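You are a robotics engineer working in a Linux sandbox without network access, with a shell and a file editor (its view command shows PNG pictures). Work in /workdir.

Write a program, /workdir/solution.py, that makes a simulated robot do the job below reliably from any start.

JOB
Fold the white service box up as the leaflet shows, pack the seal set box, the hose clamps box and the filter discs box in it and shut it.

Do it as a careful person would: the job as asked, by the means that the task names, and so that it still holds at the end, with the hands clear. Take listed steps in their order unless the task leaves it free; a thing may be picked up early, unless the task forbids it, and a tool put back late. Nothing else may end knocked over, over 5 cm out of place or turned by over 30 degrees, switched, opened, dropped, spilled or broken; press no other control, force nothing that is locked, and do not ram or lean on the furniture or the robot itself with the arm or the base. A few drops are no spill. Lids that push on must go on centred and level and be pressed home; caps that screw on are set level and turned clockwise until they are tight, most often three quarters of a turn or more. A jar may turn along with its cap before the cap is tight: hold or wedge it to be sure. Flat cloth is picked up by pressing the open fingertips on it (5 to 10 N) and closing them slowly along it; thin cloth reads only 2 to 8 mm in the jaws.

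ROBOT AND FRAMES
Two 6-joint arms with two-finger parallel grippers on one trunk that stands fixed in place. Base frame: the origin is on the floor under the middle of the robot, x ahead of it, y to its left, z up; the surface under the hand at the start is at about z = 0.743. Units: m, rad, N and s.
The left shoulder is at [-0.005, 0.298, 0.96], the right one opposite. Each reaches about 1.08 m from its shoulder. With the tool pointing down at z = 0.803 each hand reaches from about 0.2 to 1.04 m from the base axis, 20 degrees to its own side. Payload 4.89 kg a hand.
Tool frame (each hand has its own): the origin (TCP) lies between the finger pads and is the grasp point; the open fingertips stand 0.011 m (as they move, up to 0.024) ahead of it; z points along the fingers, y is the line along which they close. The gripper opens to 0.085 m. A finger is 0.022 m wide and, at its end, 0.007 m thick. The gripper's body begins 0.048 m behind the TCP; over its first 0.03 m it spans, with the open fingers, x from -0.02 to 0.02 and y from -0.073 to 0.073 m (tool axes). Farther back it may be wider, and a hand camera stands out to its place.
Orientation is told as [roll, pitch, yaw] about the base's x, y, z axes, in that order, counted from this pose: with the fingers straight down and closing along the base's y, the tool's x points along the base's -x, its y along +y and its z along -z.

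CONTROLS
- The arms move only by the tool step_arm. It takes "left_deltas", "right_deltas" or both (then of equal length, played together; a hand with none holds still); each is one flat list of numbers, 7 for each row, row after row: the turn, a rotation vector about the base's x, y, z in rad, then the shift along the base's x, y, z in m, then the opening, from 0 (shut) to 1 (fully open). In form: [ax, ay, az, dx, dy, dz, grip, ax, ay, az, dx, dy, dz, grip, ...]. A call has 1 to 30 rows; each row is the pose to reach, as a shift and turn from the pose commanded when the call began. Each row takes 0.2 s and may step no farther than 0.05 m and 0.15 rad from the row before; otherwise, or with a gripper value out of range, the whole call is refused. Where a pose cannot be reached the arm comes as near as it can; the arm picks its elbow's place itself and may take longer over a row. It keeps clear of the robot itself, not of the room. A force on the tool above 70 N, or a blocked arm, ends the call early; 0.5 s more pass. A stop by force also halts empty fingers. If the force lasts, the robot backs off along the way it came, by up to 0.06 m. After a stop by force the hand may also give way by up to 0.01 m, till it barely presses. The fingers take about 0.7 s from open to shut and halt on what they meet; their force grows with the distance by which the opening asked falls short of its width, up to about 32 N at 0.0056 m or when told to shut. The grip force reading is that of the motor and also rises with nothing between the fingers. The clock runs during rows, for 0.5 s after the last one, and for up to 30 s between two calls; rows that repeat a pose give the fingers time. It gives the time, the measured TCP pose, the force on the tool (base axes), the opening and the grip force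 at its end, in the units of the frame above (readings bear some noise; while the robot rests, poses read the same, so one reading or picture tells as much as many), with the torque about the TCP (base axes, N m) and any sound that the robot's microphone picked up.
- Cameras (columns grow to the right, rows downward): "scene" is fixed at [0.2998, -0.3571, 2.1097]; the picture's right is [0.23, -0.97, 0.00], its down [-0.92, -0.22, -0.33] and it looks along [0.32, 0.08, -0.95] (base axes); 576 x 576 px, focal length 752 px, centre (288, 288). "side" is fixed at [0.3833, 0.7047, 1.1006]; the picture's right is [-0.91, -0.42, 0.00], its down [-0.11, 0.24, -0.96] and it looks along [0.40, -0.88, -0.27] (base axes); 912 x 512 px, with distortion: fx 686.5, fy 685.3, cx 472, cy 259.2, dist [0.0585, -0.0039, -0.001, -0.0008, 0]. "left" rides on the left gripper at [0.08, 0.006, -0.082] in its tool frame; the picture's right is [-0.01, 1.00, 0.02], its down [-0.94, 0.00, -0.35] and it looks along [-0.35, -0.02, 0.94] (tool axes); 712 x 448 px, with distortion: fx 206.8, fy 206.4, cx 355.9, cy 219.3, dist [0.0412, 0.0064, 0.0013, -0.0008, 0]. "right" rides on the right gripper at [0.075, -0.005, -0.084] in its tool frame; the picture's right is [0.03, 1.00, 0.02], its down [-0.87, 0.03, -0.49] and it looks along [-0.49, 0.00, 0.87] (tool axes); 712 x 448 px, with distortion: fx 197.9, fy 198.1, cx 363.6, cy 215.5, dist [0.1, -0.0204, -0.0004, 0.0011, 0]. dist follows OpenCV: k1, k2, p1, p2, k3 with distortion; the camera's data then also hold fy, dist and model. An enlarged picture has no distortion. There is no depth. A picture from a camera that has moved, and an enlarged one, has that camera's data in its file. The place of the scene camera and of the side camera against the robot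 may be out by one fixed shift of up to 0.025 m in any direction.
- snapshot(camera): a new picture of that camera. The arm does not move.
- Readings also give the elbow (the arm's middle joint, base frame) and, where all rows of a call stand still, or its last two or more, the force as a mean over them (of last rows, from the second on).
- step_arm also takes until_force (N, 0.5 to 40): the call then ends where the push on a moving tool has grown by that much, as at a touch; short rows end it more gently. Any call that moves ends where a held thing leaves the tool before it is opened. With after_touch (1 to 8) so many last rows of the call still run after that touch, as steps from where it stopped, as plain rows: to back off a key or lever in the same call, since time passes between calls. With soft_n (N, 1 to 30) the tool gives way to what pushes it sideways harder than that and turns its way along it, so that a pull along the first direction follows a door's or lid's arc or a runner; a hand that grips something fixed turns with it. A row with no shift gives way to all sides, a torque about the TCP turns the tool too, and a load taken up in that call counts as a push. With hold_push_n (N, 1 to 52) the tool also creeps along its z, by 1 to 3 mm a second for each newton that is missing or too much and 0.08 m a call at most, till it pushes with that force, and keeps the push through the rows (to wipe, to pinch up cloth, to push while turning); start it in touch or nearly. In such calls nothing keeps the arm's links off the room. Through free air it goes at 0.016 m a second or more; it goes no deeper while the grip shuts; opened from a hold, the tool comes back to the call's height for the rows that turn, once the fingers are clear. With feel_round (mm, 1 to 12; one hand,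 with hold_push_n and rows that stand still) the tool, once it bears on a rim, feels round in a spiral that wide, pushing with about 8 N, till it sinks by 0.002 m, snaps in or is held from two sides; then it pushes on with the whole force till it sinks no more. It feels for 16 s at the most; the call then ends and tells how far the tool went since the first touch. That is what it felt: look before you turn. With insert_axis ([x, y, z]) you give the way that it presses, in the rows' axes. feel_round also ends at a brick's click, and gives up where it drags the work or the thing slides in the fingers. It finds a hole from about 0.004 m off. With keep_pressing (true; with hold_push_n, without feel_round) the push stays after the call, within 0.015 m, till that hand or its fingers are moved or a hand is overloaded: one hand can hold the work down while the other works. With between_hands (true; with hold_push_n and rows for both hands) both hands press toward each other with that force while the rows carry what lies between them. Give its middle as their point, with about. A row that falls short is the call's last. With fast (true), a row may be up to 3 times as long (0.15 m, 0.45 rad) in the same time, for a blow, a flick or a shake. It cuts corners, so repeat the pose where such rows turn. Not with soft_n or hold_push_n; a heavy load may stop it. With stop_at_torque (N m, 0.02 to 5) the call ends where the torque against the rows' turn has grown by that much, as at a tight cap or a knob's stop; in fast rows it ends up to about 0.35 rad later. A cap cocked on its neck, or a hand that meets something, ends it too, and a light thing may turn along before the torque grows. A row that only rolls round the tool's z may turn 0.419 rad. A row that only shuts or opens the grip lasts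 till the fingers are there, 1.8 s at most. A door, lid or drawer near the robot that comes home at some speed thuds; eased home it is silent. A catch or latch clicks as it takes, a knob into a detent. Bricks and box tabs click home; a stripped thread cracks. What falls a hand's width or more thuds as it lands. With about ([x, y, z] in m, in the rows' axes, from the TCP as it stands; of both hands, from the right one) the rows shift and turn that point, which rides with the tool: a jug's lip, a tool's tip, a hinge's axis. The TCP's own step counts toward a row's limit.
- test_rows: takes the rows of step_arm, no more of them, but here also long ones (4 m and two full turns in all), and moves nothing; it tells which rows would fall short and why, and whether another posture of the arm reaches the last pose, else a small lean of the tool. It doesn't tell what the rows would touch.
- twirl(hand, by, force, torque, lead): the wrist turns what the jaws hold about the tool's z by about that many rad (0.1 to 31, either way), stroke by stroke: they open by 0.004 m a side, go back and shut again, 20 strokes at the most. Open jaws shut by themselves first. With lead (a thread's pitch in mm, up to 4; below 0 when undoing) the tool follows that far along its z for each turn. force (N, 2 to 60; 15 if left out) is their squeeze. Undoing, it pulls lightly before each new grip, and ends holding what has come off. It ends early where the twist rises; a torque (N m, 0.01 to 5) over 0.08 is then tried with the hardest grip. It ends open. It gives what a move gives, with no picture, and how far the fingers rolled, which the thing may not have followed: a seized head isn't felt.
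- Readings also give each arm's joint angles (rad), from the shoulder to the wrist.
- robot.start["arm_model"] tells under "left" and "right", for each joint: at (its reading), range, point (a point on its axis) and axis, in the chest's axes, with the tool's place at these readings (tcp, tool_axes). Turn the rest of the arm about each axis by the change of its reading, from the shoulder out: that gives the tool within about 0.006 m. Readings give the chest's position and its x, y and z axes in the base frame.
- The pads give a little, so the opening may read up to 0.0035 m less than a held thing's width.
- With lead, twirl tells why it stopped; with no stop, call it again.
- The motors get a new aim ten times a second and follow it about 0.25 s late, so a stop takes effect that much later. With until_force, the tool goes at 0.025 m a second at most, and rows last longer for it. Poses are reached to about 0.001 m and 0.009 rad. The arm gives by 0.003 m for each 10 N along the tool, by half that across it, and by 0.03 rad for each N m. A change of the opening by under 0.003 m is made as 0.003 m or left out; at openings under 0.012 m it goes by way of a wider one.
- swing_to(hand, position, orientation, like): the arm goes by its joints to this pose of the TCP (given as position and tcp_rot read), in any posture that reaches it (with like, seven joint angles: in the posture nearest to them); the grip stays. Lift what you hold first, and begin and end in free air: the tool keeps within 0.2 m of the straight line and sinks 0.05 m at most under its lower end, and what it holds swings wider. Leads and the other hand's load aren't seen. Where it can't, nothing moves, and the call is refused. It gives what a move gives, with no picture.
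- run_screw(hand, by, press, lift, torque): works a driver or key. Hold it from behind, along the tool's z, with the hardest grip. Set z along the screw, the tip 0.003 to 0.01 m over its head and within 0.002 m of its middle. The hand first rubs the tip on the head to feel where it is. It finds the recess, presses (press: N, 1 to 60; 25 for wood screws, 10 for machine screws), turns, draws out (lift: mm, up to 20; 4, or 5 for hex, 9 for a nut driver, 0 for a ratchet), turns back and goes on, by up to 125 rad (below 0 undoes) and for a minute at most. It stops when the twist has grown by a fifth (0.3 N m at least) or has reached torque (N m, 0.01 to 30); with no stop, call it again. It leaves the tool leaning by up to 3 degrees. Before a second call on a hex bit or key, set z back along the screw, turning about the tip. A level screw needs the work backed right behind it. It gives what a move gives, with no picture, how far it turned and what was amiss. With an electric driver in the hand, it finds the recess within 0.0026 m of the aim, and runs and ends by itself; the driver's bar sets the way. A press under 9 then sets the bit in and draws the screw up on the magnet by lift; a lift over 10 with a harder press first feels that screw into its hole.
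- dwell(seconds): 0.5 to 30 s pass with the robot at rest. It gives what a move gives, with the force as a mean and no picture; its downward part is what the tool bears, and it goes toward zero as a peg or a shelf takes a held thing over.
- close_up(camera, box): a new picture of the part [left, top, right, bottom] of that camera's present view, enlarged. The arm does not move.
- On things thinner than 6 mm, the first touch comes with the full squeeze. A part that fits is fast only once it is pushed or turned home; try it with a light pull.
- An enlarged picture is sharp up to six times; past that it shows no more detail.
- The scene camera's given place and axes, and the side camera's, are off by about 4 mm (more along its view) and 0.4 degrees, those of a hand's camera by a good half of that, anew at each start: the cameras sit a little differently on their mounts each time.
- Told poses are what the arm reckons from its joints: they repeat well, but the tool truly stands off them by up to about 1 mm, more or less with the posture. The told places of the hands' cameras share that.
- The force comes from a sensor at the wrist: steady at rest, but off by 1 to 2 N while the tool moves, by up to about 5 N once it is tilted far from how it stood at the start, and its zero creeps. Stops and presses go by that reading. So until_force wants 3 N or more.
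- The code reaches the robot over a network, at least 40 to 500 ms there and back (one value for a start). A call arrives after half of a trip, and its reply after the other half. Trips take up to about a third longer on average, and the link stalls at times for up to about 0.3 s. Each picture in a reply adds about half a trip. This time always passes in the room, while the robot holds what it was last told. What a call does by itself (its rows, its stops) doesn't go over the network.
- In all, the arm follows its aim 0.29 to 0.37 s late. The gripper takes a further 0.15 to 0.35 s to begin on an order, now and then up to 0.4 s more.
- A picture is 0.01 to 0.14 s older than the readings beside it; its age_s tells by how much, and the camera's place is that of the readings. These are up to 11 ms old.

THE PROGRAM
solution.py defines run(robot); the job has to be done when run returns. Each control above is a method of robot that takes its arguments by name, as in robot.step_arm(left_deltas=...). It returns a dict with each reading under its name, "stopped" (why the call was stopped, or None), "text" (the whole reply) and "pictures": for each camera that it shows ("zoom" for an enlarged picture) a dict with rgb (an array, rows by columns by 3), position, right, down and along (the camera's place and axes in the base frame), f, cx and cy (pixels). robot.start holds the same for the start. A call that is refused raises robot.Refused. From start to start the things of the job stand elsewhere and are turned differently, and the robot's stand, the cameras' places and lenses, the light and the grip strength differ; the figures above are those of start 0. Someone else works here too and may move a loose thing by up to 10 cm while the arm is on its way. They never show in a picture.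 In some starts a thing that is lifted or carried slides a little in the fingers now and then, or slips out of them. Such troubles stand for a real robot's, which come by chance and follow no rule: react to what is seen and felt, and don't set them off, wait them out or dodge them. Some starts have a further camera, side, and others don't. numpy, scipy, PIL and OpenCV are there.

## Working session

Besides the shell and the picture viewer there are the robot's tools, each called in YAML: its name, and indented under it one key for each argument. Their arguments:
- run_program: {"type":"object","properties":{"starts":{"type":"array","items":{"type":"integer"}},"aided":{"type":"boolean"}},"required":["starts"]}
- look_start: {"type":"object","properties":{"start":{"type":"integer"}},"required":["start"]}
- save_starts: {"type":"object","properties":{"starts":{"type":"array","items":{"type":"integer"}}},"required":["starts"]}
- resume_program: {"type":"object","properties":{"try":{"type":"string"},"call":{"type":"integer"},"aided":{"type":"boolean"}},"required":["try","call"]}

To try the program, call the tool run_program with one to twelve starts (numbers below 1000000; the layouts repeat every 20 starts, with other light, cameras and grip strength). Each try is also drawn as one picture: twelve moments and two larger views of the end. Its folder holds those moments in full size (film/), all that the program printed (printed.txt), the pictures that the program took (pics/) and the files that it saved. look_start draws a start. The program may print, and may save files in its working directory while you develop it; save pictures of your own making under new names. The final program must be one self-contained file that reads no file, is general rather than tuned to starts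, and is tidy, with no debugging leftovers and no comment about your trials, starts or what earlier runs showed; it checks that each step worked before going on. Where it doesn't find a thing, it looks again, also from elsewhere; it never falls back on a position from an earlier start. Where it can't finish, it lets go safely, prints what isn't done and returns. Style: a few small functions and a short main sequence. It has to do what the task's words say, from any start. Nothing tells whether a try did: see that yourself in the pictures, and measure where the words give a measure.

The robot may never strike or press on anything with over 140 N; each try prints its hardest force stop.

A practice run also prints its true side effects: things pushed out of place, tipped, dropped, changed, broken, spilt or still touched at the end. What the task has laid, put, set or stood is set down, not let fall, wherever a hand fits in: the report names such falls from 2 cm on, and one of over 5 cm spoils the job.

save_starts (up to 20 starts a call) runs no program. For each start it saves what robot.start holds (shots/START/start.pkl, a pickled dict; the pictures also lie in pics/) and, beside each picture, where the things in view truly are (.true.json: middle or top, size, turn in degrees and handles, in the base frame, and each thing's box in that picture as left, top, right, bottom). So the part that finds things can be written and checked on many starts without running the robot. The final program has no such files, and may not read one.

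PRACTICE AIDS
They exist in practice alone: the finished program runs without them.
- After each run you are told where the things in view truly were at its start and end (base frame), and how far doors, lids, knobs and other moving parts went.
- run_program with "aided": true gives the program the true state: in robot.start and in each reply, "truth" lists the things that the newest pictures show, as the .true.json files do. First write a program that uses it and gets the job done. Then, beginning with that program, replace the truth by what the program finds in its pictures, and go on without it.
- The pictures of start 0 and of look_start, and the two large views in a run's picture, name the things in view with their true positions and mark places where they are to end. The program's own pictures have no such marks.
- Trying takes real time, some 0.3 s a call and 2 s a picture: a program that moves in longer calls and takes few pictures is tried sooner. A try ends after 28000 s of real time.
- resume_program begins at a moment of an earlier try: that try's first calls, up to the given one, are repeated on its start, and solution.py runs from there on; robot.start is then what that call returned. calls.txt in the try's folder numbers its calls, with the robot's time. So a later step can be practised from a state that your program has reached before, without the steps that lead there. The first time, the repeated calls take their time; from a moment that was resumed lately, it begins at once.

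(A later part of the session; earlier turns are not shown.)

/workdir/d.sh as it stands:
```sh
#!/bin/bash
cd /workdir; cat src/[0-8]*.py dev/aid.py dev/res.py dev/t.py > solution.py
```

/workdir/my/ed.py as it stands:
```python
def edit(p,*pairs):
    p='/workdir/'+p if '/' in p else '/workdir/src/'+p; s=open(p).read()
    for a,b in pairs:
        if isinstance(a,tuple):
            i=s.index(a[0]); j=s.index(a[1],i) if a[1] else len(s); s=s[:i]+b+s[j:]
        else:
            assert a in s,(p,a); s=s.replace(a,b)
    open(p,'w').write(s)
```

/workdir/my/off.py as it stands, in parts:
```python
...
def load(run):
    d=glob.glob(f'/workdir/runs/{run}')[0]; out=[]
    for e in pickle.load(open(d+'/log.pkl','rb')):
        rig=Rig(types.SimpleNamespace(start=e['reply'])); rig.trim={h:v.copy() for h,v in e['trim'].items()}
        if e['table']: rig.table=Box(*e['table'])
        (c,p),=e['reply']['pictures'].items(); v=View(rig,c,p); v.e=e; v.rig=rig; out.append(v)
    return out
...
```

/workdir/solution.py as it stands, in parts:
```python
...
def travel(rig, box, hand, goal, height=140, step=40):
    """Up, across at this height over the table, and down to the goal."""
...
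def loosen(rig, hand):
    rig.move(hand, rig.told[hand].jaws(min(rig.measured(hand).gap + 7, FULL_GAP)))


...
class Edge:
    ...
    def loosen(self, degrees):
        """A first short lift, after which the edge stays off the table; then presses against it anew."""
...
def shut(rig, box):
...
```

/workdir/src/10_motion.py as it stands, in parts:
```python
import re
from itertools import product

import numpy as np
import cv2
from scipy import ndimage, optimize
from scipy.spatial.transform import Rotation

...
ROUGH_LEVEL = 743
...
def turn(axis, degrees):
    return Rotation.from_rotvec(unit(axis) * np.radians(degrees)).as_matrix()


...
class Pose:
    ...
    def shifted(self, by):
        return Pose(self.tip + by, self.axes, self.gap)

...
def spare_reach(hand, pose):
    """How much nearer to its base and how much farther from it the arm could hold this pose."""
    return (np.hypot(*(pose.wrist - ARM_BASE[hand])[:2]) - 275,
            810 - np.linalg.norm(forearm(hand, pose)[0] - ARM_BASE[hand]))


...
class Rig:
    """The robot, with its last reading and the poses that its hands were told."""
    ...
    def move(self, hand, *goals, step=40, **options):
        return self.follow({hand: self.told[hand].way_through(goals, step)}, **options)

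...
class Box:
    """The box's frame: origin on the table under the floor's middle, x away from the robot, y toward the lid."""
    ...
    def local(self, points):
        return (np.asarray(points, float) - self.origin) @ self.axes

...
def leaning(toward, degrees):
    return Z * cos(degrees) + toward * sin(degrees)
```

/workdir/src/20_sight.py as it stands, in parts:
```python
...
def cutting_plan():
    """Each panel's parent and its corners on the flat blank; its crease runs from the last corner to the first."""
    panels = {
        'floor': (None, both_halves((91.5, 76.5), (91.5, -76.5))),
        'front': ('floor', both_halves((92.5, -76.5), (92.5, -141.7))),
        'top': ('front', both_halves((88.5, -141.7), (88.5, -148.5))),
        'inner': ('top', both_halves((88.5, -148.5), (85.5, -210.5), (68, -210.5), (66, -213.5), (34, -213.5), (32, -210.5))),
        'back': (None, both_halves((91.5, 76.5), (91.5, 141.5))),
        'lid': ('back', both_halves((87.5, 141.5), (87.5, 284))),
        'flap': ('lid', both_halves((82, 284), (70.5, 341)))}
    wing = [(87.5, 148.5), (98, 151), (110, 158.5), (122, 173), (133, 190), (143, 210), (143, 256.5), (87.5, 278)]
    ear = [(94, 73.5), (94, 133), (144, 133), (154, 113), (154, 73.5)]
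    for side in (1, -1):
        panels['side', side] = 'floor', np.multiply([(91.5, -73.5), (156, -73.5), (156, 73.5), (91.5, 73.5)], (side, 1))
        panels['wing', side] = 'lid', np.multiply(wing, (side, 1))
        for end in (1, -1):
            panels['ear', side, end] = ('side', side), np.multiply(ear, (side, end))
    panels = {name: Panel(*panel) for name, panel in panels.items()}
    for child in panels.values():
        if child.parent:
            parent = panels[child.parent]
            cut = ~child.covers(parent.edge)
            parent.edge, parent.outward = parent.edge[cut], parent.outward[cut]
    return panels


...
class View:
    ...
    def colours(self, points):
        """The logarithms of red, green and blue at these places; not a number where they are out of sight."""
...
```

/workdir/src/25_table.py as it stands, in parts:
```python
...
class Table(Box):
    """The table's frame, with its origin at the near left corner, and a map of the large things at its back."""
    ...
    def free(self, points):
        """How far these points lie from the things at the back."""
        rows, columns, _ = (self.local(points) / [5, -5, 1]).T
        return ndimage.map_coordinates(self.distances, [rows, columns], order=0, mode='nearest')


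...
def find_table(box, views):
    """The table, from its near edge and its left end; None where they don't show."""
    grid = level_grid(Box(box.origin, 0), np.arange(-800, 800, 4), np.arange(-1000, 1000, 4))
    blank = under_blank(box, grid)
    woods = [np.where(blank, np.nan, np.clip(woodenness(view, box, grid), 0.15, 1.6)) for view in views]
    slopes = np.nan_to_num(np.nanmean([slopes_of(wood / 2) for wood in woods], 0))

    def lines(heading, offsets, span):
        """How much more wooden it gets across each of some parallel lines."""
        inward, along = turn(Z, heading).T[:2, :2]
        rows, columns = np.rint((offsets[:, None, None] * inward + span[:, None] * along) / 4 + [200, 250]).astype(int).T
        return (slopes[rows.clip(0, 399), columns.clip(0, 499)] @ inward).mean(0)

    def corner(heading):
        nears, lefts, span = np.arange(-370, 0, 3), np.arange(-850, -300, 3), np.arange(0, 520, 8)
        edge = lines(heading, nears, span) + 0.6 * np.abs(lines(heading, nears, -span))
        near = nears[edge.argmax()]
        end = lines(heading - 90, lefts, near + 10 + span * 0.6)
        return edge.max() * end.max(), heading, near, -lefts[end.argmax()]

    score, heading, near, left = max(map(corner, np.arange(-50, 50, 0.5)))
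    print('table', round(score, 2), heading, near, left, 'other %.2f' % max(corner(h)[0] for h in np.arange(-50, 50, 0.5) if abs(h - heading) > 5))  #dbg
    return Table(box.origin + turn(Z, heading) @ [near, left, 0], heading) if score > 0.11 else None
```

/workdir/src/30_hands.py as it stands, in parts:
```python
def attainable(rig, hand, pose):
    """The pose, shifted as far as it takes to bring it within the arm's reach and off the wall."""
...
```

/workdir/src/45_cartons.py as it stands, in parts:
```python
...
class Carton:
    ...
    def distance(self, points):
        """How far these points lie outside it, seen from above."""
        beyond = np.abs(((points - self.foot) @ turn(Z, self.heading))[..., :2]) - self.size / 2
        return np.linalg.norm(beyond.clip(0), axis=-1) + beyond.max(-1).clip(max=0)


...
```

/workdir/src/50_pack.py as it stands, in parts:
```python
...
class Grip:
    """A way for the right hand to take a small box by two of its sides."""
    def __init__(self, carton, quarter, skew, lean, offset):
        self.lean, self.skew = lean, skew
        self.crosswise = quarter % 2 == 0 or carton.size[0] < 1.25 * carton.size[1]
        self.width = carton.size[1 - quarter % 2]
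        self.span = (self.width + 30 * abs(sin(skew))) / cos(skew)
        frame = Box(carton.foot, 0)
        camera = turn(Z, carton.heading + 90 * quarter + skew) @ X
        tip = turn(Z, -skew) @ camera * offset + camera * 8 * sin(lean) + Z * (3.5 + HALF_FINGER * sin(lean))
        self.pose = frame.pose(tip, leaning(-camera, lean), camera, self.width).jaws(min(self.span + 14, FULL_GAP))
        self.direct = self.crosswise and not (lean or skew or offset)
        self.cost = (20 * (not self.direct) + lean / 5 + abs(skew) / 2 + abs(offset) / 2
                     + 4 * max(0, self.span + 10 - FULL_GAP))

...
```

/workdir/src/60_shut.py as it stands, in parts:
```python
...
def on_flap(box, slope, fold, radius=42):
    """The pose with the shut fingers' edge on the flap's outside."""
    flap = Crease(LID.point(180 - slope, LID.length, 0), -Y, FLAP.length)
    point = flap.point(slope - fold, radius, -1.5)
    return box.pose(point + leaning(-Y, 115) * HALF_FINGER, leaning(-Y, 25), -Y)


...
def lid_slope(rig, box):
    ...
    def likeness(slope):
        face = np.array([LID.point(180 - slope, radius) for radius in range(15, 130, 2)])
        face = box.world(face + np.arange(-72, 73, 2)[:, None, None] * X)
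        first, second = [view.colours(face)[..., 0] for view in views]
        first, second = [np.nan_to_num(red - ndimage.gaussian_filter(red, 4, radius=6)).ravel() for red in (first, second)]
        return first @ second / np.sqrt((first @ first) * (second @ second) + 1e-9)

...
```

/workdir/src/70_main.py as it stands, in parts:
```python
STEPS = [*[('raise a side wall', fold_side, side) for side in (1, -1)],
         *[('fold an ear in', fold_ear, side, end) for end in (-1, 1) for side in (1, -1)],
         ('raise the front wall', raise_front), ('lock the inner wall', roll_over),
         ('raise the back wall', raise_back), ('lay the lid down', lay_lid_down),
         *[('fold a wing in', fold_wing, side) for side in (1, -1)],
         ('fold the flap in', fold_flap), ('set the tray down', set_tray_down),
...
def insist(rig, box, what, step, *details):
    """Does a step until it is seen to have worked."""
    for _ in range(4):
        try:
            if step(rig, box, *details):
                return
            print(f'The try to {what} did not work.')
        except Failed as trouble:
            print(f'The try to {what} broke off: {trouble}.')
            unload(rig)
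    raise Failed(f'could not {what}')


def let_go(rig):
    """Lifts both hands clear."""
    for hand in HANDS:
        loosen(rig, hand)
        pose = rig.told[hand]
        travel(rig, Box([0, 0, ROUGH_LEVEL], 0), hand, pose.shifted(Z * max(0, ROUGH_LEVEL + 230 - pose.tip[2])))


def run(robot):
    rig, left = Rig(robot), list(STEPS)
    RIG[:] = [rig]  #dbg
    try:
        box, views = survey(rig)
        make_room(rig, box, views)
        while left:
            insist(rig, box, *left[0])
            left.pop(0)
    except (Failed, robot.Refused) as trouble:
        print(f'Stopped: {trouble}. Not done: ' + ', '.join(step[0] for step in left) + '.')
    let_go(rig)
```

View /workdir/my/a.png

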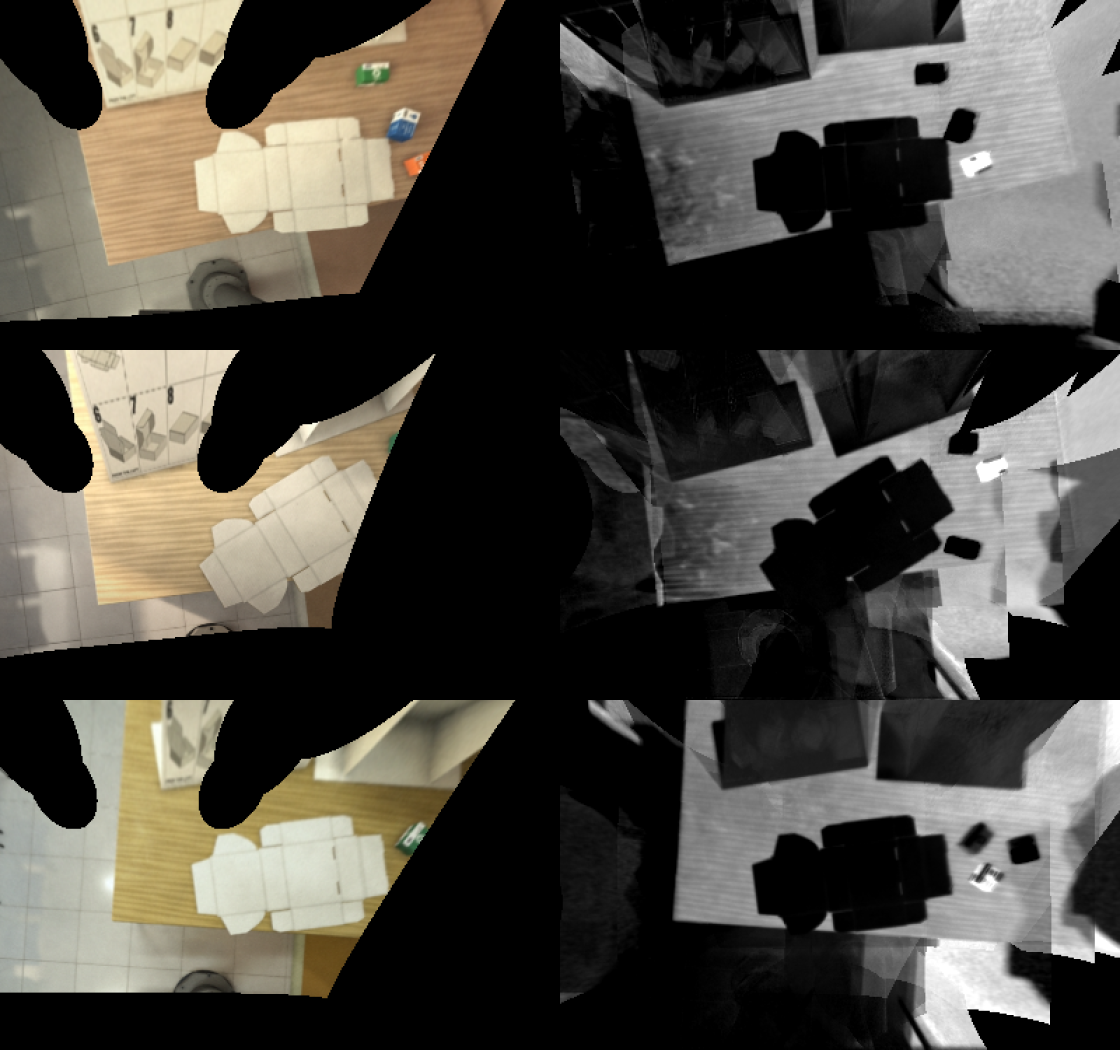

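```bash
cd /workdir; python3 - <<'E'
import sys; sys.path.insert(0,'my')
from ed import edit
edit('src/25_table.py',
('''    score, heading, near, left = max(map(corner, np.arange(-50, 50, 0.5)))
    print('table', round(score, 2), heading, near, left, 'other %.2f' % max(corner(h)[0] for h in np.arange(-50, 50, 0.5) if abs(h - heading) > 5))  #dbg
    return Table(box.origin + turn(Z, heading) @ [near, left, 0], heading) if score > 0.11 else None''',
'''    corners = [corner(heading) for heading in np.arange(-50, 50, 0.5)]
    score, heading, near, left = max(corners)
    rival = max(found[0] for found in corners if abs(found[1] - heading) > 5)
    print('table', round(score, 2), heading, near, left, 'ratio %.2f' % (score / rival))  #dbg
    return Table(box.origin + turn(Z, heading) @ [near, left, 0], heading) if score > 1.5 * rival else None'''))
E
cat > my/tab2.py <<'E'
import sys,os; sys.path.insert(0,'/workdir/my')
from off import *
TB=pickle.load(open('/workdir/my/tables.pkl','rb'))
for d in sorted(glob.glob('/workdir/runs/0[56]*'),key=lambda r:int(r.split('start')[1])%20):
    r=os.path.basename(d)
    t=[l for l in open(d+'/printed.txt') if l.startswith('agreed')]
    if not t or int(r[:3])<56: continue
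    V=load(r)[:8]; t=t[0]
    o=[float(x) for x in t.split('[')[1].split(']')[0].split()]; h=float(t.split(']')[1].split()[0]); box=Box(o,h)
    print(r,end=' '); T=find_table(box,V); i=int(r.split('start')[1])%20
    print('            ',Box(*TB[i]).local(T.origin)[:2].round(),T.heading-TB[i][1])
E
python3 my/tab2.py | paste - -
```

```text
056_start20 table 0.42 -13.5 -154 613 ratio 4.92	             [ 6. -1.] -0.5
060_start21 table 0.48 -5.0 -178 505 ratio 3.99	             [-0. -0.] -0.5
061_start22 table 0.29 -6.0 -256 619 ratio 2.59	             [11.  3.] -0.5
061_start23 table 0.13 1.0 -112 526 ratio 3.43	             [ 8. -6.] 0.0
059_start24 table 0.28 12.5 -121 550 ratio 3.88	             [3. 5.] 0.0
056_start24 table 0.28 12.5 -121 550 ratio 3.89	             [3. 5.] 0.0
061_start25 table 0.4 1.5 -193 553 ratio 4.11	             [10. -9.] -0.5
061_start26 table 0.28 -4.0 -169 562 ratio 2.51	             [ 3. -9.] 0.5
061_start27 table 0.38 37.0 -178 613 ratio 4.81	             [  0. -11.] 1.0
060_start27 table 0.38 37.0 -178 613 ratio 4.65	             [  0. -11.] 1.0
065_start27 table 0.38 37.0 -178 613 ratio 4.87	             [  0. -11.] 1.0
060_start28 table 0.32 11.5 -139 562 ratio 3.19	             [ 5. 10.] -0.5
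061_start28 table 0.32 11.5 -139 562 ratio 3.09	             [ 5. 11.] -0.5
061_start29 table 0.21 -13.0 -172 583 ratio 2.72	             [-1. -3.] 0.0
065_start30 table 0.31 0.5 -133 634 ratio 3.25	             [6. 2.] 0.0
059_start31 table 0.68 13.0 -223 580 ratio 5.47	             [ 3. -7.] 0.5
056_start31 table 0.68 13.0 -223 580 ratio 5.43	             [ 3. -7.] 0.5
059_start32 table 0.33 -6.5 -238 649 ratio 5.04	             [ 13. -10.] -0.5
060_start33 table 0.47 8.5 -211 565 ratio 5.65	             [ 3. -3.] 0.5
060_start34 table 0.33 -15.5 -166 562 ratio 5.35	             [ 4. -4.] -0.5
065_start35 table 0.31 0.0 -235 475 ratio 5.49	             [ 3. -5.] 0.0
056_start35 table 0.31 0.0 -235 475 ratio 5.44	             [ 2. -5.] 0.0
065_start36 table 0.13 12.5 -124 634 ratio 2.42	             [ 4. 97.] 0.0
065_start37 table 0.09 8.0 -148 640 ratio 2.28	             [ 1. 13.] 0.5
065_start38 table 0.24 -10.5 -175 577 ratio 2.97	             [-3.  0.] 0.0
061_start39 table 0.33 -4.0 -172 559 ratio 4.22	             [ 2. -0.] 0.5
060_start39 table 0.34 -4.0 -172 559 ratio 4.28	             [ 2. -0.] 0.5
```

```bash
cd /workdir; python3 - <<'E'
import sys; sys.path.insert(0,'my')
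from ed import edit
edit('src/10_motion.py',('''import re
from itertools import product
''','''"""Folds the white service box as its leaflet shows, packs the three small boxes in it and shuts it.

One hand pins the card while the other bends a panel past its place, to which it springs back. After each step a
hand's camera finds the box anew and measures the fold. Lengths are in mm, angles in degrees, forces in N.
"""
import re
import warnings
from contextlib import suppress
from itertools import product
'''),
('''import numpy as np
import cv2
''','''import cv2
import numpy as np
'''))
edit('src/70_main.py',
('''        except Failed as trouble:
            print(f'The try''','''        except (Failed, rig.robot.Refused) as trouble:
            print(f'The try'''),
('''        loosen(rig, hand)
        pose = rig.told[hand]
        travel(rig, Box([0, 0, ROUGH_LEVEL], 0), hand, pose.shifted(Z * max(0, ROUGH_LEVEL + 230 - pose.tip[2])))
''','''        with suppress(Failed):
            loosen(rig, hand)
            pose = rig.told[hand]
            travel(rig, Box([0, 0, ROUGH_LEVEL], 0), hand, pose.shifted(Z * max(0, ROUGH_LEVEL + 230 - pose.tip[2])))
'''),
('''    rig, left = Rig(robot), list(STEPS)
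''','''    warnings.filterwarnings('ignore', 'Mean of empty slice|All-NaN')
    rig, left = Rig(robot), list(STEPS)
'''),
('''            left.pop(0)
''','''            left.pop(0)
        print('The box is folded, packed and shut.')
'''))
E
cat > f.sh <<'E'
#!/bin/bash
# final build
cd /workdir; cat src/[0-8]*.py | grep -v '#dbg' > solution.py; python3 - <<'P'
import ast,re,collections
s=open('solution.py').read(); t=ast.parse(s)
words=collections.Counter(re.findall(r'\w+',s))
for n in ast.walk(t):
    if isinstance(n,(ast.FunctionDef,ast.ClassDef)) and words[n.name]<2 and n.name!='run': print('unused def',n.name)
    if isinstance(n,ast.Attribute) and isinstance(n.ctx,ast.Store) and not any(isinstance(m,ast.Attribute) and m.attr==n.attr and isinstance(m.ctx,ast.Load) for m in ast.walk(t)): print('unused attr',n.attr)
    if isinstance(n,(ast.FunctionDef,ast.Module)):
        st={m.id for m in ast.walk(n) if isinstance(m,ast.Name) and isinstance(m.ctx,ast.Store)}|({a.arg for a in n.args.args} if hasattr(n,'args') else set())
        ld={m.id for m in ast.walk(n) if isinstance(m,ast.Name) and isinstance(m.ctx,ast.Load)}
        if st-ld-{'_'}: print('unused',getattr(n,'name','module'),st-ld-{'_'})
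print(len(s.split('\n')),'lines; longest',max(map(len,s.split('\n'))),'; >125:',sum(len(l)>125 for l in s.split('\n')))
P
E
chmod +x f.sh; ./f.sh
```

```text
unused attr skew
1328 lines; longest 138 ; >125: 8
```

```bash
cd /workdir; sed -i 's/        self.lean, self.skew = lean, skew/        self.lean = lean\n        self.skew = skew  #dbg/' src/50_pack.py; ./f.sh; awk 'length>122{print FILENAME":"FNR": "$0}' src/*.py | grep -v '#dbg'; ./d.sh; cat dev/t.py
```

```text
1328 lines; longest 138 ; >125: 8
src/20_sight.py:17:         'inner': ('top', both_halves((88.5, -148.5), (85.5, -210.5), (68, -210.5), (66, -213.5), (34, -213.5), (32, -210.5))),
src/20_sight.py:51:         self.area = cv2.dilate(cv2.fillPoly(np.zeros((800, 800), np.uint8), [np.int32(corners[:, :2] + 400.5)], 1), np.ones((5, 5)))
src/40_fold.py:176:     box.folds.update(dict.fromkeys(['front', 'top', 'inner', ('side', 1), ('side', -1), ('ear', 1, -1), ('ear', -1, -1)], 90))
src/50_pack.py:34:         lacks += [np.max(radii - 15 - rig.table.free(middles)), *[5 * (5 - thing.distance(fingers).min()) for thing in others]]
src/50_pack.py:39:     grips = [Grip(carton, *choice) for choice in product(range(4), (0, 12, -12, 24, -24), (0, 15, 25, 35, 45, 54), (0, 12, -12))]
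src/50_pack.py:124:         rooms = [rig.room(table.pose([*place, 70])), table.free(point[None])[0] - 70, place[0] - 70, tray.distance(point) - 70,
src/60_shut.py:35:     rig.move(hand, *[behind(box, BACK.point(a, np.interp(a, [40, 55, 80], [190, 145, 100]))) for a in np.linspace(14, 91, 26)])
src/60_shut.py:49:     rig.move(hand, away(0, -12, 8), box.pose([0, -133, 80], leaning(-Y, 35), -Y), on_flap(box, 30, 30, 85), on_flap(box, 30, 30), step=15)
src/60_shut.py:81:         first, second = [np.nan_to_num(red - ndimage.gaussian_filter(red, 4, radius=6)).ravel() for red in (first, second)]
src/70_main.py:16:         rig.move('right', attainable(rig, 'right', pose.shifted(-Z * rig.table.local(pose.tip)[2])), step=5, until_force=4)
trial=None
```

```bash
cd /workdir; python3 - <<'E'
import sys; sys.path.insert(0,'my')
from ed import edit
edit('src/20_sight.py',
("(85.5, -210.5), (68, -210.5), (66, -213.5), (34, -213.5), (32, -210.5))),","(85.5, -210.5), *tab)),"),
('''    panels = {
        'floor\'''','''    tab = [(68, -210.5), (66, -213.5), (34, -213.5), (32, -210.5)]
    panels = {
        'floor\''''),
('''        self.area = cv2.dilate(cv2.fillPoly(np.zeros((800, 800), np.uint8), [np.int32(corners[:, :2] + 400.5)], 1), np.ones((5, 5)))''',
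'''        area = cv2.fillPoly(np.zeros((800, 800), np.uint8), [np.int32(corners[:, :2] + 400.5)], 1)
        self.area = cv2.dilate(area, np.ones((5, 5)))'''))
edit('src/40_fold.py',
('''    box.folds.update(dict.fromkeys(['front', 'top', 'inner', ('side', 1), ('side', -1), ('ear', 1, -1), ('ear', -1, -1)], 90))''',
'''    locked = 'front', 'top', 'inner', ('side', 1), ('side', -1), ('ear', 1, -1), ('ear', -1, -1)
    box.folds.update(dict.fromkeys(locked, 90))'''))
edit('src/50_pack.py',
('''        lacks += [np.max(radii - 15 - rig.table.free(middles)), *[5 * (5 - thing.distance(fingers).min()) for thing in others]]''',
'''        lacks += [np.max(radii - 15 - rig.table.free(middles))]
        lacks += [5 * (5 - thing.distance(fingers).min()) for thing in others]'''),
('''    grips = [Grip(carton, *choice) for choice in product(range(4), (0, 12, -12, 24, -24), (0, 15, 25, 35, 45, 54), (0, 12, -12))]
''','''    choices = product(range(4), (0, 12, -12, 24, -24), (0, 15, 25, 35, 45, 54), (0, 12, -12))
    grips = [Grip(carton, *choice) for choice in choices]
'''),
('''place[0] - 70, tray.distance(point) - 70,
                 *[min(spare_reach('right', pose(place, lean))) - 10 for lean in (0, grip.lean)],
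                 *[thing.distance(point) - 55 for thing in others]]''','''place[0] - 70,
                 *[min(spare_reach('right', pose(place, lean))) - 10 for lean in (0, grip.lean)],
                 tray.distance(point) - 70, *[thing.distance(point) - 55 for thing in others]]'''))
edit('src/60_shut.py',
("[190, 145, 100]))) for a in np.linspace(14, 91, 26)])","[190, 145, 100])))\n                     for a in np.linspace(14, 91, 26)])"),
("leaning(-Y, 35), -Y), on_flap(box, 30, 30, 85),","leaning(-Y, 35), -Y),\n             on_flap(box, 30, 30, 85),"),
('''        first, second = [view.colours(face)[..., 0] for view in views]
''','''        reds = [view.colours(face)[..., 0] for view in views]
'''),("for red in (first, second)]","for red in reds]"))
edit('src/70_main.py',
('''        rig.move('right', attainable(rig, 'right', pose.shifted(-Z * rig.table.local(pose.tip)[2])), step=5, until_force=4)''',
'''        below = attainable(rig, 'right', pose.shifted(-Z * rig.table.local(pose.tip)[2]))
        rig.move('right', below, step=5, until_force=4)'''))
E
./f.sh; ./d.sh
```

```text
1336 lines; longest 122 ; >125: 0
```

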